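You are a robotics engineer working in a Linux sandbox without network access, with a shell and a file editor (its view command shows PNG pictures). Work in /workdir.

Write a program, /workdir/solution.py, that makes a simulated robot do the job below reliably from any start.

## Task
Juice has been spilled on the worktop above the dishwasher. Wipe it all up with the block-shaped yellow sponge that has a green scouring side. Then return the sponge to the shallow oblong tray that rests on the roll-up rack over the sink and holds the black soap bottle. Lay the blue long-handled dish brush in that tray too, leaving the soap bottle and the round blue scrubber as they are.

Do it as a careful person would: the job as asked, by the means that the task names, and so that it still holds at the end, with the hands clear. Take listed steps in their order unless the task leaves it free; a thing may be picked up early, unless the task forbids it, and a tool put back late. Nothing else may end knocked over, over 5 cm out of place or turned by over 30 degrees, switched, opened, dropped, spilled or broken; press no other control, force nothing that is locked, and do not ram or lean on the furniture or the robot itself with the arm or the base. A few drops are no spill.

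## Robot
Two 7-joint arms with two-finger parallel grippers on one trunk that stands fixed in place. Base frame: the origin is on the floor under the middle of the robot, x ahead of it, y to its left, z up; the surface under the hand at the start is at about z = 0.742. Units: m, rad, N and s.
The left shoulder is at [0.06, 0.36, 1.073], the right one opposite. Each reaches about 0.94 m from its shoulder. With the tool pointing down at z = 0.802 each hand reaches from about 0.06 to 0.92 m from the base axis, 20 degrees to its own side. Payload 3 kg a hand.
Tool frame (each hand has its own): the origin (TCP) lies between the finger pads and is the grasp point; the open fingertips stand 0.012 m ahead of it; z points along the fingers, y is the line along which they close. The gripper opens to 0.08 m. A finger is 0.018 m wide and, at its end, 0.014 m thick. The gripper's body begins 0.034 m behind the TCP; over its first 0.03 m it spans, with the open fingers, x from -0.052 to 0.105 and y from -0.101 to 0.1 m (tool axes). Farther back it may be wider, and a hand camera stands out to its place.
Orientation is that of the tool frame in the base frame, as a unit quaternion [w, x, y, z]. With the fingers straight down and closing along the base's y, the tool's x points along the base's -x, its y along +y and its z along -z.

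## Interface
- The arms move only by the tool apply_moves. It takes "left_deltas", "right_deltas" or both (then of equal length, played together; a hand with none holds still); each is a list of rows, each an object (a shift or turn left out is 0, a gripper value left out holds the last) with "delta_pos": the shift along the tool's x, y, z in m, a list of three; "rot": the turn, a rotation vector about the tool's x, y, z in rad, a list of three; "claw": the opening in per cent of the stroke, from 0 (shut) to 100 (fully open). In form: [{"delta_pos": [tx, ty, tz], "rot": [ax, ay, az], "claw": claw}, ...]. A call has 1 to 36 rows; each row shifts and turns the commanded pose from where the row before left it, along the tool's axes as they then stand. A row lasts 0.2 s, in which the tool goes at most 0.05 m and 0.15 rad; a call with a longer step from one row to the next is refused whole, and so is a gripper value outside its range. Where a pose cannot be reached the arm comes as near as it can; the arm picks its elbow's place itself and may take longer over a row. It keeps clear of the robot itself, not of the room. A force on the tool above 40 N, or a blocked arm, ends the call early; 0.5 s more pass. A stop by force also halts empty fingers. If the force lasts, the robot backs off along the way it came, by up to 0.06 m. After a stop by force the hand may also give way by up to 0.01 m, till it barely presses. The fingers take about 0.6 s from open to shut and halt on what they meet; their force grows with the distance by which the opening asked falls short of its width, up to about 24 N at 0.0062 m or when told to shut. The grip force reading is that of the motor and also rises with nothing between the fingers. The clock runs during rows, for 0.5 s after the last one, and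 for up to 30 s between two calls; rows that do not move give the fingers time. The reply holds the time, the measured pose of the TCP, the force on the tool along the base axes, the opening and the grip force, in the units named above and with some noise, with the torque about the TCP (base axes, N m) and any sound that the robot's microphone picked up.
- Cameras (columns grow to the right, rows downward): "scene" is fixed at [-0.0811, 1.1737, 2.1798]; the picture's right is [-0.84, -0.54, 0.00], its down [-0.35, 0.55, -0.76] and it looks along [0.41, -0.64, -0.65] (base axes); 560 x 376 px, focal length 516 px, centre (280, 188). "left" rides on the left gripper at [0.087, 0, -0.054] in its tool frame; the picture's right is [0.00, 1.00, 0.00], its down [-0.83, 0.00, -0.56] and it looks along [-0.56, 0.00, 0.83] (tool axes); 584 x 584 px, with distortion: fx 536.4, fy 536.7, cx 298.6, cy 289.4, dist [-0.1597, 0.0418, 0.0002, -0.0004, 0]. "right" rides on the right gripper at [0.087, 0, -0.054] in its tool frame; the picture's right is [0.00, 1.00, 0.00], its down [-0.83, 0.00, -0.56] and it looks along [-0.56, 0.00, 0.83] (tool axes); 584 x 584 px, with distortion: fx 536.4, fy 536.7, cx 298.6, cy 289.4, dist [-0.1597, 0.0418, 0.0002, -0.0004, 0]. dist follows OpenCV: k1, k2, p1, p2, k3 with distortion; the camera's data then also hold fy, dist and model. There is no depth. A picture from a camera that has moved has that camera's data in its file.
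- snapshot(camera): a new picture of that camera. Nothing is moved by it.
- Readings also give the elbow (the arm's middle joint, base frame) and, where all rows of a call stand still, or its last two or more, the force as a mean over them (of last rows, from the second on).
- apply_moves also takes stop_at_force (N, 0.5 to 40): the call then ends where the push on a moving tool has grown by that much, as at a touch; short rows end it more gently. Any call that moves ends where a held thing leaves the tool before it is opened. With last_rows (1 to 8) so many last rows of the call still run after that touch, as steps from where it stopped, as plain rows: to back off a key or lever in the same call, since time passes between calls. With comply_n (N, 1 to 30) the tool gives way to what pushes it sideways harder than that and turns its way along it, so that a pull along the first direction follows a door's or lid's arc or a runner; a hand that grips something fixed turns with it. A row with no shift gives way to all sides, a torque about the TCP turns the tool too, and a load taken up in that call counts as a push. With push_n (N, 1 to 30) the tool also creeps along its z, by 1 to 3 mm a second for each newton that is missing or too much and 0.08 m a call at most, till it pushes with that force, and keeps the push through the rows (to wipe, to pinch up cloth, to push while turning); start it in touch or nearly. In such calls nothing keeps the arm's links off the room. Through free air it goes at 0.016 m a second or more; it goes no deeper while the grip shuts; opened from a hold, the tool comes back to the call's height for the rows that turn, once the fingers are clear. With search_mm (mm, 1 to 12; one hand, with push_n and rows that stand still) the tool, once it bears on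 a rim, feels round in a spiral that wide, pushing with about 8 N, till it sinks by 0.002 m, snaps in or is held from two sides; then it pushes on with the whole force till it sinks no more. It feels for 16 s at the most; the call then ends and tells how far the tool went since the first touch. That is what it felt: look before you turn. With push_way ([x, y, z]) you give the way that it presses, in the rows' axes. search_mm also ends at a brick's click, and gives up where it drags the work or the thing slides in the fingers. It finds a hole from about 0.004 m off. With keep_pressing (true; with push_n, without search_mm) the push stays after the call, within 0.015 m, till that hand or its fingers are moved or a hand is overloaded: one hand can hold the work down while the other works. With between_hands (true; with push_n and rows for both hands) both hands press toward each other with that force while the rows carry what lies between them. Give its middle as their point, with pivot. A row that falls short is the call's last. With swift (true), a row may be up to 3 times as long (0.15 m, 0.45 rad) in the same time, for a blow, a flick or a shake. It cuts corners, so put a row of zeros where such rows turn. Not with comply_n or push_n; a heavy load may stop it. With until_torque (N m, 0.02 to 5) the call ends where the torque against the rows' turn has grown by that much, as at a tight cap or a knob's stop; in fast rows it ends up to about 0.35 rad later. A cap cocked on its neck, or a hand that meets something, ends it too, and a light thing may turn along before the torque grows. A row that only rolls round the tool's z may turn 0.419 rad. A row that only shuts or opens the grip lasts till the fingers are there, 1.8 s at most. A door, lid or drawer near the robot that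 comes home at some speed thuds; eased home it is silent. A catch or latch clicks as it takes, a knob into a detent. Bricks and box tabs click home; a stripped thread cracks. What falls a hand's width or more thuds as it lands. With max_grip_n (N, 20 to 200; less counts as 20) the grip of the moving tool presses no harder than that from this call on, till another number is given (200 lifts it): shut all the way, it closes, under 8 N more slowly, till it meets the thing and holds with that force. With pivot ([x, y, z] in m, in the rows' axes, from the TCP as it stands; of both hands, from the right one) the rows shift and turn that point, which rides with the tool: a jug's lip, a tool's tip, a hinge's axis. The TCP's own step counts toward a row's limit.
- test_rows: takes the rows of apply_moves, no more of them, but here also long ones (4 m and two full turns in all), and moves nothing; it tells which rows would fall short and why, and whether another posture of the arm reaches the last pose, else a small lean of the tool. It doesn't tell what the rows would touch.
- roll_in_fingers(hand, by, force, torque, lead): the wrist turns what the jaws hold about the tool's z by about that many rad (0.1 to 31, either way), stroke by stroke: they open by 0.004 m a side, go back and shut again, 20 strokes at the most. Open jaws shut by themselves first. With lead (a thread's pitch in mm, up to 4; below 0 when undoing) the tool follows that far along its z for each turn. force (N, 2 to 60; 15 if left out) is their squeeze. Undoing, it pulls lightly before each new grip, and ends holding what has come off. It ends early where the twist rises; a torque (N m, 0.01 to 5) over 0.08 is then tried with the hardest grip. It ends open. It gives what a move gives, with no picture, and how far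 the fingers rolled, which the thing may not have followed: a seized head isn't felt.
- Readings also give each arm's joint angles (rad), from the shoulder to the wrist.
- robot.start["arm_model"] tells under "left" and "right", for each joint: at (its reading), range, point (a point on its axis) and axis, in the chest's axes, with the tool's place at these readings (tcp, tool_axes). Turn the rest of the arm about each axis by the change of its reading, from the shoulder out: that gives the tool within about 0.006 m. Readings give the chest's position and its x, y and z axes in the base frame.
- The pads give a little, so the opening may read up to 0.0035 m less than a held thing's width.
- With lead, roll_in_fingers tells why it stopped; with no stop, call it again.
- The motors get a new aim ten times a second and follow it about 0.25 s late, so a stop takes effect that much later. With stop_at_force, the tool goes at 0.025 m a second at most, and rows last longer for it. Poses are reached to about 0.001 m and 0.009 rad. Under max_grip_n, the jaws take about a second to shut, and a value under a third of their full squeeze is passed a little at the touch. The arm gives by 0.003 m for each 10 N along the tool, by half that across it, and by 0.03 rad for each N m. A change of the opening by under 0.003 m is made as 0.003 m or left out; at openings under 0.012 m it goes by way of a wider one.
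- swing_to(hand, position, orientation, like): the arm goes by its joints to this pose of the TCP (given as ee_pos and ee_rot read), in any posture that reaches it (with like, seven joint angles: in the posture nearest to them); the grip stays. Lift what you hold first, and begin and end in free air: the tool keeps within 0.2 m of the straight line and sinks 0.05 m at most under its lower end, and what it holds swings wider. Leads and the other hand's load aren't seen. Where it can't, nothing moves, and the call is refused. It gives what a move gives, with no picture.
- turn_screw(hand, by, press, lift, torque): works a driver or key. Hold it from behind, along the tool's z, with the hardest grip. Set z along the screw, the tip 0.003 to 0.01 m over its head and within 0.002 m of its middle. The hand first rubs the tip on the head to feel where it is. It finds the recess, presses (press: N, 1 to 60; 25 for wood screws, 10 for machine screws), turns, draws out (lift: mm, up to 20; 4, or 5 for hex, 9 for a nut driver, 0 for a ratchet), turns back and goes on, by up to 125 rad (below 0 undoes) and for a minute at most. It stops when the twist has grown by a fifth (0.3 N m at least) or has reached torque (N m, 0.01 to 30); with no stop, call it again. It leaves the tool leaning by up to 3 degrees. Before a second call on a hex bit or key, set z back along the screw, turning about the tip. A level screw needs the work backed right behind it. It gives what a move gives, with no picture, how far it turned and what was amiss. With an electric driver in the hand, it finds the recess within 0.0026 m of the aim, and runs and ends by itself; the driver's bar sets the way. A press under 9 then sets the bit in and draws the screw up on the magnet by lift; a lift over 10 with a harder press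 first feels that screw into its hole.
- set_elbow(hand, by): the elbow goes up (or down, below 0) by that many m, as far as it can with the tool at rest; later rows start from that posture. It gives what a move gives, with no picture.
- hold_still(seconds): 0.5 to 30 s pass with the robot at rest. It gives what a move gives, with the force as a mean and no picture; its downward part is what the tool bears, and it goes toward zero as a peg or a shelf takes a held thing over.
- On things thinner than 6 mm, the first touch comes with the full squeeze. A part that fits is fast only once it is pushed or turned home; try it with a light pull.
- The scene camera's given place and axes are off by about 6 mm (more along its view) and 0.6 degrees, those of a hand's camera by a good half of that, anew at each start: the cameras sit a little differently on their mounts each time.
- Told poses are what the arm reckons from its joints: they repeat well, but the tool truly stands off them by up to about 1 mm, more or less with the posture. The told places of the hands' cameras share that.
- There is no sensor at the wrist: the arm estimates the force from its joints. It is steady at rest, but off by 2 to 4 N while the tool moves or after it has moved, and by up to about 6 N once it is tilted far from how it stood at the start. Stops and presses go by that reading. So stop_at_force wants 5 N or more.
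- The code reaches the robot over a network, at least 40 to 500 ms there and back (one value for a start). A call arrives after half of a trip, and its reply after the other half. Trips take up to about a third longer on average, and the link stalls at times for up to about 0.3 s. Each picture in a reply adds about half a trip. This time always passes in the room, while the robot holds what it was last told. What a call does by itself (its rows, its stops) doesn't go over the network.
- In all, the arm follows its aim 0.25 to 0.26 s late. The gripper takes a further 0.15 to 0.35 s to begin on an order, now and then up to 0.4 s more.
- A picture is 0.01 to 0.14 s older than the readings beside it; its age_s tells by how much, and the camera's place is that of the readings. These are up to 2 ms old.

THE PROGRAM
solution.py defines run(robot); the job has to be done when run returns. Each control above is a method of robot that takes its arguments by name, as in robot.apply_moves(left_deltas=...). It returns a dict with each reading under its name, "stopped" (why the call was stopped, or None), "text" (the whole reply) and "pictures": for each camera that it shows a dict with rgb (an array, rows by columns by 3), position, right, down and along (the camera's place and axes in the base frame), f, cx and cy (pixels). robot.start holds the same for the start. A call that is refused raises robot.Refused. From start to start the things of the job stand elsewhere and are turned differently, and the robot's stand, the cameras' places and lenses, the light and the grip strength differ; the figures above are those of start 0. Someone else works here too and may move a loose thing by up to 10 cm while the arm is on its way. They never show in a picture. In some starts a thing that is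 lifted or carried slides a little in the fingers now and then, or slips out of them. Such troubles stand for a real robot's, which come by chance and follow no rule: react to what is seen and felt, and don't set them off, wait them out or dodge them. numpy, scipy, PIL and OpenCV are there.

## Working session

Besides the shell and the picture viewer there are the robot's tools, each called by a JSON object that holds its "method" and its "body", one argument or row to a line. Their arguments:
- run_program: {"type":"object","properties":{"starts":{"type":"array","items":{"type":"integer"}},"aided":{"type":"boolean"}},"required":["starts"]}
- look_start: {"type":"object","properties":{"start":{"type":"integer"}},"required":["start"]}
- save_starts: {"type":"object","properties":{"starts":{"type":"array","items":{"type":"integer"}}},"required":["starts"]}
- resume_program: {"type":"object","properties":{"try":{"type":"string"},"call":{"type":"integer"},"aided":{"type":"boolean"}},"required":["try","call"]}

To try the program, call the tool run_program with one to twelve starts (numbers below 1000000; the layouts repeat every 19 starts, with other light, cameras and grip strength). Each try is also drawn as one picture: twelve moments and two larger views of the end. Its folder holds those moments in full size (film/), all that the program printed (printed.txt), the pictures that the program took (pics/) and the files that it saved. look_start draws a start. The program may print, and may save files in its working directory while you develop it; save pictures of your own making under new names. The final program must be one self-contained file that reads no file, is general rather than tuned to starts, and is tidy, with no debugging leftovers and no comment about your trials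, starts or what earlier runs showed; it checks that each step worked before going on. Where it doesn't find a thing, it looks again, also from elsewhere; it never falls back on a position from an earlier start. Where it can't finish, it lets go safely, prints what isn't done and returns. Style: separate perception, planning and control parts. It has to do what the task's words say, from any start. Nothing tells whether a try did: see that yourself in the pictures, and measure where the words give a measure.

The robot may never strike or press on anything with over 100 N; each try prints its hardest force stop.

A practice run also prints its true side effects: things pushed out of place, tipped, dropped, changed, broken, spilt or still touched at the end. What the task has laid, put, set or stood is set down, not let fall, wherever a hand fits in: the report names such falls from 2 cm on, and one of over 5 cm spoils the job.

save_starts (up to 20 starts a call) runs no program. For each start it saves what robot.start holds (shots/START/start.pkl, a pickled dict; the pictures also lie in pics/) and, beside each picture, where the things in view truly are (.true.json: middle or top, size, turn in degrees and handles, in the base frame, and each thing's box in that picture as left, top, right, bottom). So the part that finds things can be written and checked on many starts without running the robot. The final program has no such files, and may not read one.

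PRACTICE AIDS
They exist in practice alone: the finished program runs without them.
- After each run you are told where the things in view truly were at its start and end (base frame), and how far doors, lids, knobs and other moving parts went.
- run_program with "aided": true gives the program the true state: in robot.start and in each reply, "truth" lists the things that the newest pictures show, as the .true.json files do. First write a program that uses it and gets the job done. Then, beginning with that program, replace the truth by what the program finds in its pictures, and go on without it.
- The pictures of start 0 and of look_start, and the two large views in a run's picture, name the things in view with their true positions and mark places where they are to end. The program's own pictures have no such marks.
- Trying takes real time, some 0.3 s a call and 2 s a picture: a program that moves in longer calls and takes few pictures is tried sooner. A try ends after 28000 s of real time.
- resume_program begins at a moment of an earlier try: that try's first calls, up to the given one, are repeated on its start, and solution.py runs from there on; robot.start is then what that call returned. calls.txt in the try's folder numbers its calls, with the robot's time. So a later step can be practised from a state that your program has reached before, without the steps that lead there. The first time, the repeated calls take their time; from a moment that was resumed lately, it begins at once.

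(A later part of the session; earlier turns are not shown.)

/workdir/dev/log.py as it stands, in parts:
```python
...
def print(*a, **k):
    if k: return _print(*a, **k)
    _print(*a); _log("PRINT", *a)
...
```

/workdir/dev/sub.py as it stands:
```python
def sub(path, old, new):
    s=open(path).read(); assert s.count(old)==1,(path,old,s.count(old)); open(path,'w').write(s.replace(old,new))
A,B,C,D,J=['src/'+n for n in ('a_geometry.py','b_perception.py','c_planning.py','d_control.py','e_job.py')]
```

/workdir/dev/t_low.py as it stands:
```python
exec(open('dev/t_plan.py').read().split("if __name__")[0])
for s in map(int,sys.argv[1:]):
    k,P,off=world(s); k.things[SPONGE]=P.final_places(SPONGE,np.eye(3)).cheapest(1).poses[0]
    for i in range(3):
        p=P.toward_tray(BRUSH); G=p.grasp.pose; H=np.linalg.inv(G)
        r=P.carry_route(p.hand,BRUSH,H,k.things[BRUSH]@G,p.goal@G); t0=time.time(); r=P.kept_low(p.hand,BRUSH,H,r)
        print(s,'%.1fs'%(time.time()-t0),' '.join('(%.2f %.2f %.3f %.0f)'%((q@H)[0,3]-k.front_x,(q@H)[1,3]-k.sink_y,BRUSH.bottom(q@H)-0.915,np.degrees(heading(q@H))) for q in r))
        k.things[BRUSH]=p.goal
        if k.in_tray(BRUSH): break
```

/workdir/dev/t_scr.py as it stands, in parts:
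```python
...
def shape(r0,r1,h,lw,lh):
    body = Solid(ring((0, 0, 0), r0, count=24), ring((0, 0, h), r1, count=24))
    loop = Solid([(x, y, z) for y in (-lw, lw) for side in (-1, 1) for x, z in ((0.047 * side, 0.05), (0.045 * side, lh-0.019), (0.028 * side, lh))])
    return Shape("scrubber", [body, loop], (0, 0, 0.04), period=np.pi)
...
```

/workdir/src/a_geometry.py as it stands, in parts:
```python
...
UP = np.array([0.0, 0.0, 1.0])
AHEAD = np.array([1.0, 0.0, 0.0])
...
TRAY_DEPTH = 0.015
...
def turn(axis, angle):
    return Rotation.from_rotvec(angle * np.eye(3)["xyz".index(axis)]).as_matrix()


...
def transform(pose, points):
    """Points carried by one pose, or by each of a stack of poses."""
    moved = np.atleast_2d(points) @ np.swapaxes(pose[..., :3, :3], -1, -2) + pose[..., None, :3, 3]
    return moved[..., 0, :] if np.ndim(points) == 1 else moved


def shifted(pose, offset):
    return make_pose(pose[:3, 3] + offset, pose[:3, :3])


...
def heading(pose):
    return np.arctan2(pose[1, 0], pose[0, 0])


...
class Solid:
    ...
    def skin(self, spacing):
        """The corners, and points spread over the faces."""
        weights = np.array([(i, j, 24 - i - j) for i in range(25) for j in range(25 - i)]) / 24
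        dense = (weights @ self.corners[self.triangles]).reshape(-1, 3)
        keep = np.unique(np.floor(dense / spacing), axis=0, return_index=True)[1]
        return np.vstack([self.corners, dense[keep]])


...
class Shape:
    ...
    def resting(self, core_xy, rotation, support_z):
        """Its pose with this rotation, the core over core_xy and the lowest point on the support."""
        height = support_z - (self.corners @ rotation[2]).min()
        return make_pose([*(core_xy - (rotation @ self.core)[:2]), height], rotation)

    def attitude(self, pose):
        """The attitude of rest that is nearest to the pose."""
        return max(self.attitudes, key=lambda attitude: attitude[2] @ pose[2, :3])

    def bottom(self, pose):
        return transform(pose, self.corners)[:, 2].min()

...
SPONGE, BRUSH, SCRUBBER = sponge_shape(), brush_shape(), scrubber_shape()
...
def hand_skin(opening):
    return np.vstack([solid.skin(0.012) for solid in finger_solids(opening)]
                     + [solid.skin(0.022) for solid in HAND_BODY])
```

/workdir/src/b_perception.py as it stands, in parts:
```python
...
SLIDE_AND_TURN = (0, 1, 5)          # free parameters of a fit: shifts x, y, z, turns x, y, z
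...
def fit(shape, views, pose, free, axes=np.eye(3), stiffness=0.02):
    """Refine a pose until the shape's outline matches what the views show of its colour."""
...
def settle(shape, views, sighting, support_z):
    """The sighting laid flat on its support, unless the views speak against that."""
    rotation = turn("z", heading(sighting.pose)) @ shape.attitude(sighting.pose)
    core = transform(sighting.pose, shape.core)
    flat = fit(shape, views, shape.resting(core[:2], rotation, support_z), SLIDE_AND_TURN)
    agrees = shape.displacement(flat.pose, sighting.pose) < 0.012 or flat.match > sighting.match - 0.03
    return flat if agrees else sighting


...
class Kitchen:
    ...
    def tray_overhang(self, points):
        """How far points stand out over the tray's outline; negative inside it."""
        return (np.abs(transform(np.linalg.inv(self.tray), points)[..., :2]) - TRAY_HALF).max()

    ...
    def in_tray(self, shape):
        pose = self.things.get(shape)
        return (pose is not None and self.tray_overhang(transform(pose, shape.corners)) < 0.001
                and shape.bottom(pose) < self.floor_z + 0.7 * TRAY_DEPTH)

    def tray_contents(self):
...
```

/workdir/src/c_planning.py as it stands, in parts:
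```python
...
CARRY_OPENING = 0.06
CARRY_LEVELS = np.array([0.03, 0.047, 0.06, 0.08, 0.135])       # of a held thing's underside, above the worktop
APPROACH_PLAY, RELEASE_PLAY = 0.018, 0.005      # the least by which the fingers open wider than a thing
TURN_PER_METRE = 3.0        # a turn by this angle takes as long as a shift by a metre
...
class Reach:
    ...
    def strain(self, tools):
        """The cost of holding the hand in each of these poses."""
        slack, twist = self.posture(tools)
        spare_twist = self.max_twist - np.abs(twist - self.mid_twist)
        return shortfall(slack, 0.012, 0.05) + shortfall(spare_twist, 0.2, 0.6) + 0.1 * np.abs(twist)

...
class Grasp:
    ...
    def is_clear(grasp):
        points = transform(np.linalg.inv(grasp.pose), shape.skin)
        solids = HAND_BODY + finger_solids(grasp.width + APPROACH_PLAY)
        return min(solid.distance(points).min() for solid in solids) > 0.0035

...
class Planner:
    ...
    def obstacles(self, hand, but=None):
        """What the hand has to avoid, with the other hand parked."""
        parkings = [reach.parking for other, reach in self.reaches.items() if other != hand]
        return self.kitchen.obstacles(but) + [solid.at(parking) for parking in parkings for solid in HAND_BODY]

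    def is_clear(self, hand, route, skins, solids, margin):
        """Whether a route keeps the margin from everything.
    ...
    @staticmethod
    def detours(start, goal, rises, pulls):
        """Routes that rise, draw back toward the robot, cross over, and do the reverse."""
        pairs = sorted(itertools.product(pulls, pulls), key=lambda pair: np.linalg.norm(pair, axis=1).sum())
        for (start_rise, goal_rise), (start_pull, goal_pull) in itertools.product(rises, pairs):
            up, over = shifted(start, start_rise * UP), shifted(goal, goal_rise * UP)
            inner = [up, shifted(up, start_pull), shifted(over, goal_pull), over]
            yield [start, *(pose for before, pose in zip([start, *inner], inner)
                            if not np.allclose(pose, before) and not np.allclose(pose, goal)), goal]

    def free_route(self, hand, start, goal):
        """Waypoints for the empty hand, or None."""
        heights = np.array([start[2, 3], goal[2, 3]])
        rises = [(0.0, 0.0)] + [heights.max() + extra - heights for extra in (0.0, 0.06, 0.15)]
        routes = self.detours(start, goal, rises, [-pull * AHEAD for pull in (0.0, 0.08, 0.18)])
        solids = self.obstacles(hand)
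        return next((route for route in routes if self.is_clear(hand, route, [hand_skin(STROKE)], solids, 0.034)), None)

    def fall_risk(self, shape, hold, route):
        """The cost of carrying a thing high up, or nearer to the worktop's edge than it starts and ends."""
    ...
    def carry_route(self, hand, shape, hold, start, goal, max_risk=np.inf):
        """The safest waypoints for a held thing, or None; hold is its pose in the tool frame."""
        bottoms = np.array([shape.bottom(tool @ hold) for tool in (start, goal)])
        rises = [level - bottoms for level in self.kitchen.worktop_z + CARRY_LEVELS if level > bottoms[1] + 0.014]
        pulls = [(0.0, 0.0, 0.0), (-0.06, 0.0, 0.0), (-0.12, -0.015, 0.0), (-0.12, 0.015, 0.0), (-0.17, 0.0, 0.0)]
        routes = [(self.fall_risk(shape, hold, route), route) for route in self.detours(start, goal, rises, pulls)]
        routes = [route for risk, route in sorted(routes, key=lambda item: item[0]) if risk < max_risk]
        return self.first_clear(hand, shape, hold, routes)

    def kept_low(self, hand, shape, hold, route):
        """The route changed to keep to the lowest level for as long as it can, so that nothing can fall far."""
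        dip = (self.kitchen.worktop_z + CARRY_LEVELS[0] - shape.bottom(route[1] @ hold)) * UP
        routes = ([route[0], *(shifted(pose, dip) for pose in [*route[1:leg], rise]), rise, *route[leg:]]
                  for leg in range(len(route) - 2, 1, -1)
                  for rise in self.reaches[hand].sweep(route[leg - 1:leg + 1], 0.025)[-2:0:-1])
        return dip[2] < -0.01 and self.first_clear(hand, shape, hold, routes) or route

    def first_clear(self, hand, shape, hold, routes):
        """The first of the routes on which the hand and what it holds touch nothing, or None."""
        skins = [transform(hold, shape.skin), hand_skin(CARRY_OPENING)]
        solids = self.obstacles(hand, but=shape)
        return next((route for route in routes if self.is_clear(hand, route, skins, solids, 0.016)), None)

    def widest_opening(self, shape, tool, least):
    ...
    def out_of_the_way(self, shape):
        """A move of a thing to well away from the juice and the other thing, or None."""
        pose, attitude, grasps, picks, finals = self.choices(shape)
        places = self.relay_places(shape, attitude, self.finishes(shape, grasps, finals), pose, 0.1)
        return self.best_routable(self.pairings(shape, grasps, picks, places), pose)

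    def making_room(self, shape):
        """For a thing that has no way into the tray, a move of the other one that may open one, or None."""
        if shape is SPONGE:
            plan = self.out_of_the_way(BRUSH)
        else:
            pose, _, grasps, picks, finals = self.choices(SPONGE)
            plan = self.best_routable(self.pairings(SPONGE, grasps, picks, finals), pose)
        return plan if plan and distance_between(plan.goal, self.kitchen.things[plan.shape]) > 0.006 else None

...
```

```bash
cd /workdir && cp -r src src_v3 && python3 - <<'EOF'
exec(open('dev/sub.py').read())
sub(A,'''    def attitude(self, pose):''','''    def levelled(self, pose, support_z, pitch=0.0):
        """The nearest pose of rest on the support, or that pose with its x end raised by the pitch."""
        rotation = turn("z", heading(pose)) @ turn("y", -pitch) @ self.attitude(pose)
        return self.resting(transform(pose, self.core)[:2], rotation, support_z)

    def attitude(self, pose):''')
sub(B,'''    rotation = turn("z", heading(sighting.pose)) @ shape.attitude(sighting.pose)
    core = transform(sighting.pose, shape.core)
    flat = fit(shape, views, shape.resting(core[:2], rotation, support_z), SLIDE_AND_TURN)
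''','''    flat = fit(shape, views, shape.levelled(sighting.pose, support_z), SLIDE_AND_TURN)
''')
sub(B,'''        pose = self.things.get(shape)
        return (pose is not None and self.tray_overhang(transform(pose, shape.corners)) < 0.001
                and shape.bottom(pose) < self.floor_z + 0.7 * TRAY_DEPTH)
''','''        """Whether a thing lies wholly within the rim, with its bulk on the tray's floor."""
        pose = self.things.get(shape)
        return (pose is not None and self.tray_overhang(transform(pose, shape.corners)) < 0.001
                and transform(pose - shape.levelled(pose, self.floor_z), shape.core)[2] < 0.8 * TRAY_DEPTH)
''')
sub(C,'''APPROACH_PLAY, RELEASE_PLAY''','''DROOP = {SPONGE: 0.0, BRUSH: 0.2}       # by this angle a held thing's far end may sink, so it is carried raised
APPROACH_PLAY, RELEASE_PLAY''')
sub(C,'''    def detours(start, goal, rises, pulls):
        """Routes that rise, draw back toward the robot, cross over, and do the reverse."""
        pairs = sorted(itertools.product(pulls, pulls), key=lambda pair: np.linalg.norm(pair, axis=1).sum())
        for (start_rise, goal_rise), (start_pull, goal_pull) in itertools.product(rises, pairs):
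            up, over = shifted(start, start_rise * UP), shifted(goal, goal_rise * UP)
''','''    def detours(start, goal, raised_ends, pulls):
        """Routes that rise, draw back toward the robot, cross over, and do the reverse."""
        pairs = sorted(itertools.product(pulls, pulls), key=lambda pair: np.linalg.norm(pair, axis=1).sum())
        for (up, over), (start_pull, goal_pull) in itertools.product(raised_ends, pairs):
''')
sub(C,'''        heights = np.array([start[2, 3], goal[2, 3]])
        rises = [(0.0, 0.0)] + [heights.max() + extra - heights for extra in (0.0, 0.06, 0.15)]
        routes = self.detours(start, goal, rises, [-pull * AHEAD for pull in (0.0, 0.08, 0.18)])
''','''        heights = max(start[2, 3], goal[2, 3]) + np.array([0.0, 0.06, 0.15])
        raised_ends = [[shifted(end, (height - end[2, 3]) * UP) for end in (start, goal)] for height in heights]
        routes = self.detours(start, goal, [(start, goal), *raised_ends], np.outer((0.0, -0.08, -0.18), AHEAD))
''')
sub(C,'''        bottoms = np.array([shape.bottom(tool @ hold) for tool in (start, goal)])
        rises = [level - bottoms for level in self.kitchen.worktop_z + CARRY_LEVELS if level > bottoms[1] + 0.014]
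''','''        def raised(tool, level):
            poses = [shape.levelled(tool @ hold, level, share * DROOP[shape]) @ np.linalg.inv(hold)
                     for share in (1.0, 0.5, 0.0)]
            return next((pose for pose in poses if np.isfinite(self.reaches[hand].strain(pose))), poses[-1])

        raised_ends = [(raised(start, level), raised(goal, level)) for level in self.kitchen.worktop_z + CARRY_LEVELS
                       if level > shape.bottom(goal @ hold) + 0.014]
''')
sub(C,'''        routes = [(self.fall_risk(shape, hold, route), route) for route in self.detours(start, goal, rises, pulls)]
        routes = [route for risk, route in sorted(routes, key=lambda item: item[0]) if risk < max_risk]
        return self.first_clear(hand, shape, hold, routes)
''','''        rated = [(self.fall_risk(shape, hold, way), way) for way in self.detours(start, goal, raised_ends, pulls)]
        routes = [route for risk, route in sorted(rated, key=lambda item: item[0]) if risk < max_risk]
        return self.first_clear(hand, shape, hold, shape.attitude(start @ hold), routes)
''')
sub(C,'''        return dip[2] < -0.01 and self.first_clear(hand, shape, hold, routes) or route

    def first_clear(self, hand, shape, hold, routes):
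        """The first of the routes on which the hand and what it holds touch nothing, or None."""
        skins = [transform(hold, shape.skin), hand_skin(CARRY_OPENING)]
        solids = self.obstacles(hand, but=shape)
        return next((route for route in routes if self.is_clear(hand, route, skins, solids, 0.016)), None)
''','''        if dip[2] > -0.01:
            return route
        return self.first_clear(hand, shape, hold, shape.attitude(route[0] @ hold), routes) or route

    def first_clear(self, hand, shape, hold, attitude, routes):
        """The first route on which the hand and its load touch nothing, or None; a drooping load may graze the top."""
        drooped = (shape.skin - shape.core) @ attitude.T @ turn("y", -DROOP[shape]) @ attitude + shape.core
        skins, solids = [transform(hold, shape.skin), hand_skin(CARRY_OPENING)], self.obstacles(hand, but=shape)
        return next((route for route in routes if self.is_clear(hand, route, skins, solids, 0.016)
                     and self.is_clear(hand, route, [transform(hold, drooped)], solids[1:], 0.016)), None)
''')
sub(C,'''        if shape is SPONGE:
            plan = self.out_of_the_way(BRUSH)
''','''        if shape is SPONGE or self.kitchen.tray_overhang(transform(self.kitchen.things[BRUSH], BRUSH.core)) < 0:
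            plan = self.out_of_the_way(BRUSH)
''')
sub(C,'"""For a thing that has no way into the tray, a move of the other one that may open one, or None."""','"""For a thing that has no way into the tray, a move that may open one, or None."""')
EOF
python3 - <<'EOF'
exec(open('/workdir/src/a_geometry.py').read())
for att in BRUSH.attitudes:
    d=(BRUSH.skin-BRUSH.core)@att.T@turn('y',-0.2)@att+BRUSH.core
    i=BRUSH.skin[:,0].argmax(); print((att@(d[i]-BRUSH.skin[i])).round(3), end=' ')
    p=BRUSH.resting(np.zeros(2),turn('z',1)@att,0); q=BRUSH.levelled(p,0,0.2); print(transform(q-p,BRUSH.skin[i]).round(3), np.abs(BRUSH.levelled(q,0)-p).max().round(5))
EOF
python3 dev/t_low.py 0 1 2 5 6 11 12 15 17
```

```text
[-0.009  0.    -0.037] [0.001 0.001 0.038] 0.0
[-0.008  0.    -0.036] [0.    0.    0.038] 0.0
[-0.008 -0.    -0.036] [0.    0.    0.038] 0.0
[-0.003 -0.    -0.037] [-0.003 -0.004  0.037] 0.0
[-0.003  0.    -0.037] [-0.003 -0.004  0.037] 0.0
0 0.1s (0.28 0.33 0.000 21) (0.28 0.33 0.030 21) (0.22 0.33 0.030 21) (0.14 0.00 0.030 4) (0.14 0.00 0.060 4) (0.10 -0.16 0.060 -5) (0.22 -0.17 0.060 -5) (0.21 -0.17 0.017 -5)
1 0.0s (0.36 0.31 0.000 41) (0.37 0.32 0.030 41) (0.27 0.09 0.030 0) (0.27 0.09 0.000 0)
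1 0.1s (0.27 0.09 0.000 -0) (0.27 0.09 0.030 -0) (0.15 0.08 0.030 -0) (0.14 0.00 0.030 -1) (0.14 0.00 0.060 -1) (0.10 -0.19 0.060 -5) (0.22 -0.17 0.060 -5) (0.21 -0.17 0.017 -5)
2 0.0s (0.28 0.35 0.000 93) (0.28 0.36 0.030 93) (0.15 -0.00 0.030 25) (0.15 -0.00 0.060 25) (0.10 -0.16 0.060 -5) (0.22 -0.17 0.060 -5) (0.21 -0.17 0.017 -5)
5 0.1s (0.31 0.23 0.000 -59) (0.31 0.23 0.030 -59) (0.19 0.21 0.030 -59) (0.17 0.12 0.030 -46) (0.17 0.12 0.060 -46) (0.10 -0.19 0.060 -5) (0.22 -0.17 0.060 -5) (0.21 -0.17 0.017 -5)Traceback (most recent call last):
  File "/workdir/dev/t_low.py", line 5, in <module>
    p=P.toward_tray(BRUSH); G=p.grasp.pose; H=np.linalg.inv(G)
                              ^^^^^^^
AttributeError: 'NoneType' object has no attribute 'grasp'
```

```bash
cd /workdir && ls && ls dev src && wc -l src/*.py && cat src/c_planning.py
```

```text
__pycache__
dev
out
pics
runs
shots
solution.py
src
src_v1
src_v2
src_v3
start0
dev:
build.sh
cam.py
colors.py
droop.py
dump.py
e1.py
e2.py
e3.py
e4.py
e5.py
fitscr.py
fitshape.py
lib0.py
log.py
mont.py
sheet.py
slips.py
slips2.py
sub.py
t_att.py
t_dark.py
t_fing.py
t_fit.py
t_hold.py
t_hold2.py
t_hold3.py
t_low.py
t_mask.py
t_mc.py
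t_meas.py
t_pad.py
t_perc.py
t_plan.py
t_scr.py
t_start.py
t_val.py
trace.py

src:
a_geometry.py
b_perception.py
c_planning.py
d_control.py
e_job.py
  231 src/a_geometry.py
  492 src/b_perception.py
  514 src/c_planning.py
  134 src/d_control.py
  371 src/e_job.py
 1742 total
# ======================================================================================
# Planning
# ======================================================================================

HOVER = 0.09                # the hand looks at a thing from this far back before it takes it
CARRY_OPENING = 0.06
CARRY_LEVELS = np.array([0.03, 0.047, 0.06, 0.08, 0.135])       # of a held thing's underside, above the worktop
DROOP = {SPONGE: 0.0, BRUSH: 0.2}       # by this angle a held thing's far end may sink, so it is carried raised
APPROACH_PLAY, RELEASE_PLAY = 0.018, 0.005      # the least by which the fingers open wider than a thing
TURN_PER_METRE = 3.0        # a turn by this angle takes as long as a shift by a metre
RELAY_COST = 1.5            # costs have no unit; 1 is about one thing done at the edge of what is safe


def shortfall(value, least, plenty):
    """A cost that grows from 0 at plenty to 1 at least, and is infinite below that."""
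    return np.where(value < least, np.inf, np.clip((plenty - value) / (plenty - least), 0, 1) ** 2)


def gaps(poses, points, solids, limit):
    """For each pose and solid, the least distance of the carried points from it, up to the limit."""
    placed = transform(poses, points)
    low, high = placed.min(1), placed.max(1)
    result = np.full((len(poses), len(solids)), limit)
    for column, solid in enumerate(solids):
        rows = np.flatnonzero(((low < solid.high + limit) & (high > solid.low - limit)).all(1))
        near = placed[rows]
        i, j = np.nonzero(((near > solid.low - limit) & (near < solid.high + limit)).all(2))
        np.minimum.at(result[:, column], rows[i], solid.distance(near[i, j]))
    return result


def least_gap(poses, points, solids, limit):
    return gaps(poses, points, solids, limit).min(1, initial=limit)


def hand_gap(tools, opening, solids):
    """How near the hand comes to the solids as it enters or leaves each of these poses."""
    skin = hand_skin(round(min(opening, STROKE), 3))
    return np.minimum(*(least_gap(backed_off(tools, back), skin, solids, 0.012) for back in (0, HOVER)))


def crowding(tools, openings, solids):
    """The cost of bringing the hand into each of these poses, each with its own opening."""
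    gap = np.zeros(len(tools))
    for opening in np.unique(openings):
        gap[openings == opening] = hand_gap(tools[openings == opening], opening, solids)
    return shortfall(gap, 0.003, 0.012)


class Reach:
    """Where one arm can hold its hand, and the way that it takes between poses."""

    def __init__(self, start, hand):
        model = start["arm_model"][hand]
        joints, tool_axes = np.array(model["point"]), np.array(model["tool_axes"])
        self.shoulder = start["chest position"] + joints[0] @ np.array(start["chest axes"])
        self.span = np.linalg.norm(joints[3] - joints[1]) + np.linalg.norm(joints[4] - joints[3])
        to_wrist = tool_axes @ (joints[5] - model["tcp"])
        self.wrist_back, self.wrist_out = -to_wrist[2], np.hypot(*to_wrist[:2])
        twists = -np.sign(tool_axes[2] @ model["axis"][6]) * np.array(model["range"][6])
        self.mid_twist, self.max_twist = twists.mean(), np.ptp(twists) / 2
        outward = np.sign(self.shoulder[1])
        self.parking = make_pose(self.shoulder + [0.36, 0.08 * outward, 0.12], FINGERS_DOWN)

    def azimuth(self, point):
        return np.arctan2(point[1] - self.shoulder[1], point[0] - self.shoulder[0])

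    def posture(self, tools):
        """The length that the arm has to spare, and the twist of its last joint."""
        to_shoulder = np.einsum("...i,...ij->...j", self.shoulder - tools[..., :3, 3], tools[..., :3, :3])
        x, y, z = np.moveaxis(to_shoulder, -1, 0)
        slack = self.span - np.hypot(np.hypot(x, y) - self.wrist_out, z + self.wrist_back)
        return slack, wrapped(np.arctan2(y, x), self.mid_twist)

    def strain(self, tools):
        """The cost of holding the hand in each of these poses."""
        slack, twist = self.posture(tools)
        spare_twist = self.max_twist - np.abs(twist - self.mid_twist)
        return shortfall(slack, 0.012, 0.05) + shortfall(spare_twist, 0.2, 0.6) + 0.1 * np.abs(twist)

    def work_strain(self, tools):
        """The same for poses that the hand has to enter and leave."""
        return np.maximum(self.strain(tools), self.strain(backed_off(tools, HOVER)))

    def passable(self, tools):
        slack, twist = self.posture(tools)
        return slack.min() > 0.005 and np.abs(twist - self.mid_twist).max() < self.max_twist - 0.08

    def coordinates(self, tool):
        """Position, tilt and yaw, the yaw counted the way round that the wrist can turn."""
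        w, x, y, z = np.roll(Rotation.from_matrix(tool[:3, :3] @ FINGERS_DOWN).as_quat(), 1)
        yaw = wrapped(2 * np.arctan2(z, w), self.azimuth(tool[:3, 3]) + self.posture(tool)[1])
        tilt = Rotation.from_matrix(turn("z", -yaw) @ tool[:3, :3] @ FINGERS_DOWN).as_rotvec()
        return np.array([*tool[:3, 3], *tilt, yaw])

    def sweep(self, waypoints, step):
        """Poses at most a step apart along the waypoints; each inner waypoint comes twice."""
        keys = [self.coordinates(waypoint) for waypoint in waypoints]
        samples = []
        for start, end in zip(keys, keys[1:]):
            change = end - start
            length = max(np.linalg.norm(change[:3]), np.linalg.norm(change[3:]) / TURN_PER_METRE)
            samples.extend(np.linspace(start, end, int(length / step) + 2))
        samples = np.array(samples)
        poses = np.tile(np.eye(4), (len(samples), 1, 1))
        rotations = Rotation.from_rotvec(samples[:, 6:] * UP) * Rotation.from_rotvec(samples[:, 3:6])
        poses[:, :3, :3], poses[:, :3, 3] = rotations.as_matrix() @ FINGERS_DOWN, samples[:, :3]
        return poses


@dataclass
class Grasp:
    pose: np.ndarray        # of the tool, in the thing's frame
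    width: float            # of the thing between the pads
    opening: float          # to ask of the fingers
    force: float            # the least with which they have to press
    cost: float


def sponge_grasps(attitude):
    """Across its width, squeezed just enough to wipe with it."""
    _, half_width, top = np.abs(attitude) @ SPONGE_HALF
    for (depth, depth_cost), along, yaw, lean, roll in itertools.product(
            ((0.007, 0.0), (0.003, 0.3)), (0.0, -0.015, 0.015), (0.0, np.pi),
            np.arange(-2, 3) * 0.15, (0.0, -0.1, 0.1)):
        pose = make_pose(rotation=attitude.T) @ make_pose((along, 0, top - depth), hand_rotation(yaw, lean, roll))
        cost = depth_cost + 40 * abs(along) + 1.5 * abs(lean) + 8 * abs(roll)
        yield Grasp(pose, round(2 * half_width, 3), 1.26 * half_width, 4.0, cost)


def brush_grasps(attitude):
    """Best by its head, which gives the pads the most to bear on, or else by the thin round handle.

    Upright fingers are much preferred: slanted ones fling the brush aside if it slips.
    """
    head, across, level = turn("y", BRUSH_HEAD_LEAN), turn("z", np.pi / 2), (0.0,)
    sites = [((0.007, 0, 0.046), head, np.arange(-3, 4) * 0.3, level, 0.048, 0.0),
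             ((0.005, 0, 0.024), head @ turn("x", np.pi) @ across, level, (-0.12, 0.0, 0.12), 0.048, 0.3)]
    for side in (head @ turn("x", np.pi / 2), head @ turn("x", -np.pi / 2)):
        sites += [((0.005, 0, 0.029), side, level, level, 0.059, 0.0),
                  ((0.006, 0, 0.031) + 0.003 * attitude[2], side @ across, level, (-0.12, 0.0, 0.12), 0.048, 0.2)]
    for x, z, cost in ((0.047, 0.049, 1.5), (0.07, 0.047, 1.5), (0.1, 0.04, 2.5), (0.13, 0.031, 3.5)):
        sites.append(((x, 0, z) + 0.004 * attitude[2], attitude.T, level, np.arange(-3, 4) * 0.15, 0.015, cost))
    for point, frame, yaws, rolls, width, cost in sites:
        for way, yaw, lean, roll in itertools.product((0.0, np.pi), yaws, np.arange(-7, 8) * 0.11, rolls):
            rotation = frame @ hand_rotation(way + yaw, lean, roll)
            tilt = np.arccos(np.clip(-attitude[2] @ rotation[:, 2], -1, 1))
            if tilt < 0.8:
                yield Grasp(make_pose(point, rotation), width, width - 0.004, 8.0,
                            cost + 0.5 * abs(yaw) + 2 * tilt + 8 * tilt ** 2)


def grasps_for(shape, attitude):
    """The grasps at which only the pads touch the thing."""
    def is_clear(grasp):
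        points = transform(np.linalg.inv(grasp.pose), shape.skin)
        solids = HAND_BODY + finger_solids(grasp.width + APPROACH_PLAY)
        return min(solid.distance(points).min() for solid in solids) > 0.0035

    return list(filter(is_clear, (sponge_grasps if shape is SPONGE else brush_grasps)(attitude)))


@dataclass
class Places:
    """Poses in which a thing might be set down, and what speaks against each."""
    poses: np.ndarray
    costs: np.ndarray

    def cheapest(self, count):
        order = np.argsort(self.costs)[:count]
        order = order[np.isfinite(self.costs[order])]
        return Places(self.poses[order], self.costs[order])


@dataclass
class Plan:
    shape: Shape
    hand: str
    grasp: Grasp
    goal: np.ndarray
    cost: float
    strokes: list = field(default_factory=list)     # poses of the sponge to wipe through on the way


def resting_poses(shape, attitude, cores, yaws, support_z):
    """The shape at rest over each of these points in each of these yaws."""
    poses = np.repeat([shape.resting(np.zeros(2), turn("z", yaw) @ attitude, support_z) for yaw in yaws], len(cores), 0)
    poses[:, :2, 3] += np.tile(cores, (len(yaws), 1))
    return poses


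class Planner:
    """Chooses viewpoints, grasps, places and routes from what is known of the kitchen."""

    def __init__(self, kitchen, reaches):
        self.kitchen, self.reaches = kitchen, reaches

    # ---- routes and viewpoints

    def obstacles(self, hand, but=None):
        """What the hand has to avoid, with the other hand parked."""
        parkings = [reach.parking for other, reach in self.reaches.items() if other != hand]
        return self.kitchen.obstacles(but) + [solid.at(parking) for parking in parkings for solid in HAND_BODY]

    def is_clear(self, hand, route, skins, solids, margin):
        """Whether a route keeps the margin from everything.

        Less room will do only close to a start that has less, or in the lane that leads ahead to such a goal.
        """
        def room_asked(room_at_end, way_from_end):
            return np.maximum(room_at_end, np.minimum(room_at_end + 0.25 * way_from_end[:, None], 0.014))

        reach = self.reaches[hand]
        poses = reach.sweep(route, 0.015)
        from_start = np.linalg.norm(poses[:, :2, 3] - poses[0, :2, 3], axis=1)
        from_lane = np.maximum(np.abs(poses[:, 1, 3] - poses[-1, 1, 3]) - 0.015, 0)
        return reach.passable(poses) and all(
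            (gap >= np.minimum(room_asked(gap[0], from_start), room_asked(gap[-1], from_lane)) - 0.004).all()
            for gap in (gaps(poses, skin, solids, margin) for skin in skins))

    @staticmethod
    def detours(start, goal, raised_ends, pulls):
        """Routes that rise, draw back toward the robot, cross over, and do the reverse."""
        pairs = sorted(itertools.product(pulls, pulls), key=lambda pair: np.linalg.norm(pair, axis=1).sum())
        for (up, over), (start_pull, goal_pull) in itertools.product(raised_ends, pairs):
            inner = [up, shifted(up, start_pull), shifted(over, goal_pull), over]
            yield [start, *(pose for before, pose in zip([start, *inner], inner)
                            if not np.allclose(pose, before) and not np.allclose(pose, goal)), goal]

    def free_route(self, hand, start, goal):
        """Waypoints for the empty hand, or None."""
        heights = max(start[2, 3], goal[2, 3]) + np.array([0.0, 0.06, 0.15])
        raised_ends = [[shifted(end, (height - end[2, 3]) * UP) for end in (start, goal)] for height in heights]
        routes = self.detours(start, goal, [(start, goal), *raised_ends], np.outer((0.0, -0.08, -0.18), AHEAD))
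        solids = self.obstacles(hand)
        return next((route for route in routes if self.is_clear(hand, route, [hand_skin(STROKE)], solids, 0.034)), None)

    def fall_risk(self, shape, hold, route):
        """The cost of carrying a thing high up, or nearer to the worktop's edge than it starts and ends."""
        poses = np.array(route) @ hold
        ahead = transform(poses, shape.core)[:, 0] - self.kitchen.front_x
        heights = transform(poses, shape.corners)[..., 2].min(1) - self.kitchen.worktop_z
        if ahead.min() < min(0.0, ahead[0], ahead[-1]) - 0.001:
            return np.inf
        return 25 * round(max(heights.max() - 0.062, 0) + min(0.085, ahead[0], ahead[-1]) - min(0.085, ahead.min()), 3)

    def carry_route(self, hand, shape, hold, start, goal, max_risk=np.inf):
        """The safest waypoints for a held thing, or None; hold is its pose in the tool frame."""
        def raised(tool, level):
            poses = [shape.levelled(tool @ hold, level, share * DROOP[shape]) @ np.linalg.inv(hold)
                     for share in (1.0, 0.5, 0.0)]
            return next((pose for pose in poses if np.isfinite(self.reaches[hand].strain(pose))), poses[-1])

        raised_ends = [(raised(start, level), raised(goal, level)) for level in self.kitchen.worktop_z + CARRY_LEVELS
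                       if level > shape.bottom(goal @ hold) + 0.014]
        pulls = [(0.0, 0.0, 0.0), (-0.06, 0.0, 0.0), (-0.12, -0.015, 0.0), (-0.12, 0.015, 0.0), (-0.17, 0.0, 0.0)]
        rated = [(self.fall_risk(shape, hold, way), way) for way in self.detours(start, goal, raised_ends, pulls)]
        routes = [route for risk, route in sorted(rated, key=lambda item: item[0]) if risk < max_risk]
        return self.first_clear(hand, shape, hold, shape.attitude(start @ hold), routes)

    def kept_low(self, hand, shape, hold, route):
        """The route changed to keep to the lowest level for as long as it can, so that nothing can fall far."""
        dip = (self.kitchen.worktop_z + CARRY_LEVELS[0] - shape.bottom(route[1] @ hold)) * UP
        routes = ([route[0], *(shifted(pose, dip) for pose in [*route[1:leg], rise]), rise, *route[leg:]]
                  for leg in range(len(route) - 2, 1, -1)
                  for rise in self.reaches[hand].sweep(route[leg - 1:leg + 1], 0.025)[-2:0:-1])
        if dip[2] > -0.01:
            return route
        return self.first_clear(hand, shape, hold, shape.attitude(route[0] @ hold), routes) or route
< truncated lines 334-340 >
...oute, [transform(hold, drooped)], solids[1:], 0.016)), None)

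    def widest_opening(self, shape, tool, least):
        """The widest opening, from the least on, at which the fingers keep clear of all but the thing."""
        solids = self.kitchen.obstacles(but=shape)
        wanted = min(hand_gap(tool[None], least, solids)[0], 0.006)
        return next((opening for opening in np.arange(STROKE, least, -0.003)
                     if hand_gap(tool[None], opening, solids)[0] >= wanted), min(least, STROKE))

    def viewpoints(self, hand, target, distance):
        """Up to two poses in which the hand's camera looks at the target from different sides."""
        reach, solids, poses = self.reaches[hand], self.obstacles(hand), []
        for side in (-1, 1):
            for farther, lean, spread in itertools.product((0.0, 0.06, 0.12), (0.0, -0.25, 0.2, 0.4), (0.4, 0.2)):
                rotation = hand_rotation(reach.azimuth(target) + side * spread, lean)
                pose = make_pose(target - rotation @ (CAMERA_AT + (distance + farther) * CAMERA_ALONG), rotation)
                if (pose[0, 3] > 0.32 and reach.strain(pose) < 0.3
                        and least_gap(pose[None], hand_skin(STROKE), solids, 0.05)[0] >= 0.04):
                    poses.append(pose)
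                    break
        return poses

    # ---- places

    def tray_places(self, shape, attitude, solids, corner_liking=2.0):
        """Distinct places on the tray's floor, by the room left all round and their nearness to a front corner."""
        cores = plane_grid(np.zeros(3), TRAY_FLOOR_HALF - 0.02, 0.003).reshape(-1, 3)[:, :2]
        skews = (0.0,) if shape is SPONGE else np.arange(-7, 8) * 0.04
        ways = np.arange(4) * np.pi / 2 if shape is SPONGE else (0.0, np.pi)
        poses, rooms = [], []
        for way, skew in itertools.product(ways, skews):
            outline = ((shape.corners - shape.core) @ (turn("z", way + skew) @ attitude).T)[:, :2]
            room = (TRAY_FLOOR_HALF - np.maximum(cores + outline.max(0), -cores - outline.min(0))).min(1)
            poses.append(resting_poses(shape, attitude, cores[room > -0.001], [way + skew], 0.0))
            rooms.append(room[room > -0.001])
        poses, room = np.concatenate(poses), np.concatenate(rooms)
        for skin, count in ((shape.skin[::16], 3000), (shape.skin, 800)):
            room = np.minimum(room, least_gap(self.kitchen.tray @ poses, skin, solids, 0.016))
            along, across, _ = transform(poses, shape.core).T
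            costs = 3 * shortfall(room, -0.001, 0.016) + corner_liking * (0.2 + along - np.abs(across))
            keep = np.argsort(costs)[:count]
            poses, room, costs = poses[keep], room[keep], costs[keep]
        cells = np.column_stack([transform(poses, shape.core)[:, :2] // (0.011, 0.0029), poses[:, :2, 0].round()])
        distinct = np.unique(cells, axis=0, return_index=True)[1]
        return Places(self.kitchen.tray @ poses[distinct], costs[distinct]).cheapest(120)

    def final_places(self, shape, attitude):
        """Places in the tray; the sponge leaves all the room that it can for a brush that is still to come."""
        kitchen = self.kitchen
        places = self.tray_places(shape, attitude, kitchen.tray_contents() + kitchen.loose_solids(but=shape))
        if shape is SPONGE and not kitchen.in_tray(BRUSH):
            kept = self.tray_places(BRUSH, BRUSH.attitudes[0], kitchen.tray_contents(), corner_liking=60.0)
            solids = [solid for pose in kept.poses[:1] for solid in BRUSH.solids(pose)]
            places.costs += 5 * shortfall(least_gap(places.poses, shape.skin, solids, 0.028), 0.0, 0.028)
        return places

    def worktop_places(self, shape, attitude, juice_room):
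        """Places on the open worktop, away from where juice was seen."""
        kitchen = self.kitchen
        cores = plane_grid(*kitchen.worktop_area(), 0.03).reshape(-1, 3)[:, :2]
        poses = resting_poses(shape, attitude, cores, np.arange(12) * np.pi / 6, kitchen.worktop_z)
        poses = poses[transform(poses, shape.corners)[..., 0].min(1) > kitchen.front_x]
        skin = shape.skin[::4]
        costs = (shortfall(least_gap(poses, skin, kitchen.fixtures()[1:], 0.05), 0.02, 0.05)
                 + 2 * shortfall(least_gap(poses, skin, kitchen.loose_solids(but=shape), 0.11), 0.04, 0.11))
        if len(kitchen.juice):
            offsets = (0.002, 0, -0.1), (0, 0.002, 0.1), (0, 0, 0.1), (0, 0, -0.1)
            wet = Solid(*(kitchen.juice[::3] + offset for offset in offsets))
            costs += shortfall(least_gap(poses, skin, [wet], juice_room + 0.03), juice_room, juice_room + 0.03)
        return Places(poses, costs).cheapest(len(poses))

    # ---- picking and placing

    def pick_costs(self, shape, grasps):
        """The cost of each grasp of the thing as it lies, a row for each hand."""
        tools = self.kitchen.things[shape] @ np.array([grasp.pose for grasp in grasps])
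        costs, widths = np.transpose([(grasp.cost, grasp.width) for grasp in grasps])
        costs += crowding(tools, widths + APPROACH_PLAY, self.kitchen.obstacles(but=shape))
        return np.array([costs + self.reaches[hand].work_strain(tools) for hand in HANDS])

    def pairings(self, shape, grasps, pick_costs, places):
        """Plans that pair a hand and a grasp with a place, about the cheapest first; routes are not checked."""
        usable = np.flatnonzero(np.isfinite(pick_costs).any(0))
        tools = places.poses[:, None] @ np.array([grasp.pose for grasp in grasps])[usable]
        openings = np.array([grasp.width + RELEASE_PLAY for grasp in grasps])[usable]
        costs = np.array([picks[usable] + places.costs[:, None] + self.reaches[hand].work_strain(tools)
                          for hand, picks in zip(HANDS, pick_costs)])
        order = np.argsort(costs, axis=None)[:min(np.isfinite(costs).sum(), 15000)]
        solids, waiting = self.kitchen.obstacles(but=shape), []
        for first in range(0, len(order), 600):
            batch = hands, spots, holds = np.unravel_index(order[first:first + 600], costs.shape)
            totals = costs[batch] + crowding(tools[spots, holds], openings[holds], solids)
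            waiting += [Plan(shape, HANDS[hands[i]], grasps[usable[holds[i]]], places.poses[spots[i]], totals[i])
                        for i in np.flatnonzero(np.isfinite(totals))]
            waiting.sort(key=lambda plan: plan.cost)
            while waiting and waiting[0].cost < costs[batch].max() + 0.3:
                yield waiting.pop(0)
        yield from waiting

    def best_routable(self, plans, start, bound=np.inf):
        """The plan that is cheapest together with its route from the start, if one costs less than the bound."""
        best, tried = None, []
        for plan in itertools.takewhile(lambda plan: plan.cost < bound - 0.2 and len(tried) < 30, plans):
            key = plan.hand, id(plan.grasp)
            if tried.count(key) < 2:
                tried.append(key)
                hold = np.linalg.inv(plan.grasp.pose)
                route = self.carry_route(plan.hand, plan.shape, hold, start @ plan.grasp.pose,
                                         plan.goal @ plan.grasp.pose, bound - plan.cost)
                if route:
                    plan.cost += self.fall_risk(plan.shape, hold, route)
                    best, bound = plan, plan.cost
        return best

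    def finishes(self, shape, grasps, final_places):
        """For some hands and grasps, the cheapest plan to lay the thing in the tray, wherever it comes from."""
        free_picks = np.tile([grasp.cost for grasp in grasps], (len(HANDS), 1))
        plans = {}
        for plan in itertools.islice(self.pairings(shape, grasps, free_picks, final_places), 600):
            plans.setdefault((plan.hand, id(plan.grasp)), plan)
        return list(plans.values())

    def relay_places(self, shape, attitude, finishes, origin, juice_room):
        """Places on the worktop, by the way there and by how well a hand gets the thing from them into the tray."""
        places = self.worktop_places(shape, attitude, juice_room)
        onward = np.full(len(places.costs), 20.0)
        for plan in finishes:
            strain = self.reaches[plan.hand].work_strain(places.poses @ plan.grasp.pose)
            onward = np.minimum(onward, plan.cost + strain + 1.5 * self.travel(places.poses, plan.goal))
        for best in np.argsort(onward + places.costs)[:1]:
            by_way_of_best = onward[best] + 2 * RELAY_COST + 6 * self.travel(places.poses, places.poses[best])
            onward = np.minimum(onward, by_way_of_best)
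        costs = places.costs + onward + self.travel(places.poses, origin)
        order = np.argsort(costs)
        keep = np.concatenate([order[:300], order[300::11]])
        return Places(places.poses[keep], costs[keep])

    @staticmethod
    def travel(poses, other):
        """A small cost for the way from each pose to another."""
        turned = np.arccos(np.clip(poses[:, :3, 0] @ other[:3, 0], -1, 1))
        return np.linalg.norm(poses[:, :3, 3] - other[:3, 3], axis=1) + 0.05 * turned

    def choices(self, shape):
        pose = self.kitchen.things[shape]
        attitude = shape.attitude(pose)
        grasps = grasps_for(shape, attitude)
        return pose, attitude, grasps, self.pick_costs(shape, grasps), self.final_places(shape, attitude)

    def toward_tray(self, shape):
        """The next move of a thing: into the tray, or to where a hand can take it there; None if there is none."""
        pose, attitude, grasps, picks, finals = self.choices(shape)
        finishes = self.finishes(shape, grasps, finals)
        if not finishes:
            return None
        relays = self.relay_places(shape, attitude, finishes, pose, 0.015)
        relays.costs += RELAY_COST + 3 * shortfall(self.travel(relays.poses, pose), 0.03, 0.1)
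        relay = self.best_routable(self.pairings(shape, grasps, picks, relays), pose)
        finals.costs += self.travel(finals.poses, pose)
        bound = relay.cost if relay else np.inf
        return self.best_routable(self.pairings(shape, grasps, picks, finals), pose, bound) or relay

    def out_of_the_way(self, shape):
        """A move of a thing to well away from the juice and the other thing, or None."""
        pose, attitude, grasps, picks, finals = self.choices(shape)
        places = self.relay_places(shape, attitude, self.finishes(shape, grasps, finals), pose, 0.1)
        return self.best_routable(self.pairings(shape, grasps, picks, places), pose)

    def making_room(self, shape):
        """For a thing that has no way into the tray, a move that may open one, or None."""
        if shape is SPONGE or self.kitchen.tray_overhang(transform(self.kitchen.things[BRUSH], BRUSH.core)) < 0:
            plan = self.out_of_the_way(BRUSH)
        else:
            pose, _, grasps, picks, finals = self.choices(SPONGE)
            plan = self.best_routable(self.pairings(SPONGE, grasps, picks, finals), pose)
        return plan if plan and distance_between(plan.goal, self.kitchen.things[plan.shape]) > 0.006 else None

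    def has_footing(self, shape, pose):
        """Whether a thing that is lowered straight down meets only the worktop, the rack or the tray."""
        kitchen = self.kitchen
        lowered = shifted(pose, (kitchen.floor_z - shape.bottom(pose)) * UP)
        solids = kitchen.tray_contents() + kitchen.loose_solids(but=shape)
        return least_gap(lowered[None], shape.skin, solids, 0.01)[0] > -0.002

    def nearest_rest(self, hand, shape, hold, tool):
        """A route on which a held thing gets to the open worktop, or None."""
        places = self.worktop_places(shape, shape.attitude(tool @ hold), 0.015)
        tools = places.poses @ np.linalg.inv(hold)
        places.costs += self.reaches[hand].work_strain(tools) + 10 * self.travel(places.poses, tool @ hold)
        goals = places.cheapest(8).poses @ np.linalg.inv(hold)
        routes = (self.carry_route(hand, shape, hold, tool, goal) for goal in goals)
        return next(filter(None, routes), None)

    # ---- wiping

    def strokes(self, juice, attitude, yaw, sense):
        """Poses of the sponge that sweep it broadside over all the juice, lane by lane and along the middle."""
        overlap, overshoot = 0.025, 0.04
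        local = juice[:, :2] @ turn("z", yaw)[:2, :2]
        (left, near), (right, far) = local.min(0), local.max(0)
        middle, spread = (left + right) / 2, max((right - left) / 2 + overlap - SPONGE_HALF[0], 0.008)
        lanes = [*np.linspace(middle - spread, middle + spread, int(2 * spread / 0.05) + 2), middle]
        ends = (near - overshoot, far + overshoot)[::sense]
        return [SPONGE.resting(turn("z", yaw)[:2, :2] @ (lane, end), turn("z", yaw) @ attitude, self.kitchen.worktop_z)
                for lane in lanes for end in ends]

    def wiping(self, juice):
        """A plan to take the sponge, wipe over the juice and set the sponge down beside it, or None."""
        kitchen = self.kitchen
        pose, attitude, grasps, picks, finals = self.choices(SPONGE)
        solids = kitchen.obstacles(but=SPONGE)[1:]
        options = []
        for index in np.argsort(picks, axis=None)[:12]:
            row, column = np.unravel_index(index, picks.shape)
            if picks[row, column] > 1.5:
                break
            reach, grasp = self.reaches[HANDS[row]], grasps[column]
            skin = np.vstack([hand_skin(STROKE), transform(np.linalg.inv(grasp.pose), SPONGE.skin)])
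            for yaw in np.arange(12) * np.pi / 6:
                strokes = self.strokes(juice, attitude, yaw, 1)
                tools = reach.sweep([stroke @ grasp.pose for stroke in strokes], 0.04)
                to_edge = transform(np.array(strokes), SPONGE.corners)[..., 0].min() - kitchen.front_x
                cost = (picks[row, column] + reach.strain(tools).max() + shortfall(to_edge, -0.04, 0.01)
                        + 2 * shortfall(least_gap(tools, skin, solids, 0.04).min(), 0.008, 0.04))
                options.append((cost, row, column, yaw))
        finishes = self.finishes(SPONGE, grasps, finals)
        for cost, row, column, yaw in sorted(option for option in options if np.isfinite(option[0]))[:8]:
            strokes = min((self.strokes(juice, attitude, yaw, sense) for sense in (1, -1)),
                          key=lambda strokes: distance_between(strokes[0], pose))
            only = np.full(picks.shape, np.inf)
            only[row, column] = cost
            rests = self.relay_places(SPONGE, attitude, finishes, strokes[-1], 0.015)
            plan = self.best_routable(self.pairings(SPONGE, grasps, only, rests), strokes[-1])
            if plan and self.best_routable([Plan(SPONGE, plan.hand, plan.grasp, strokes[0], cost)], pose):
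                plan.strokes = strokes
                return plan
        return None
```

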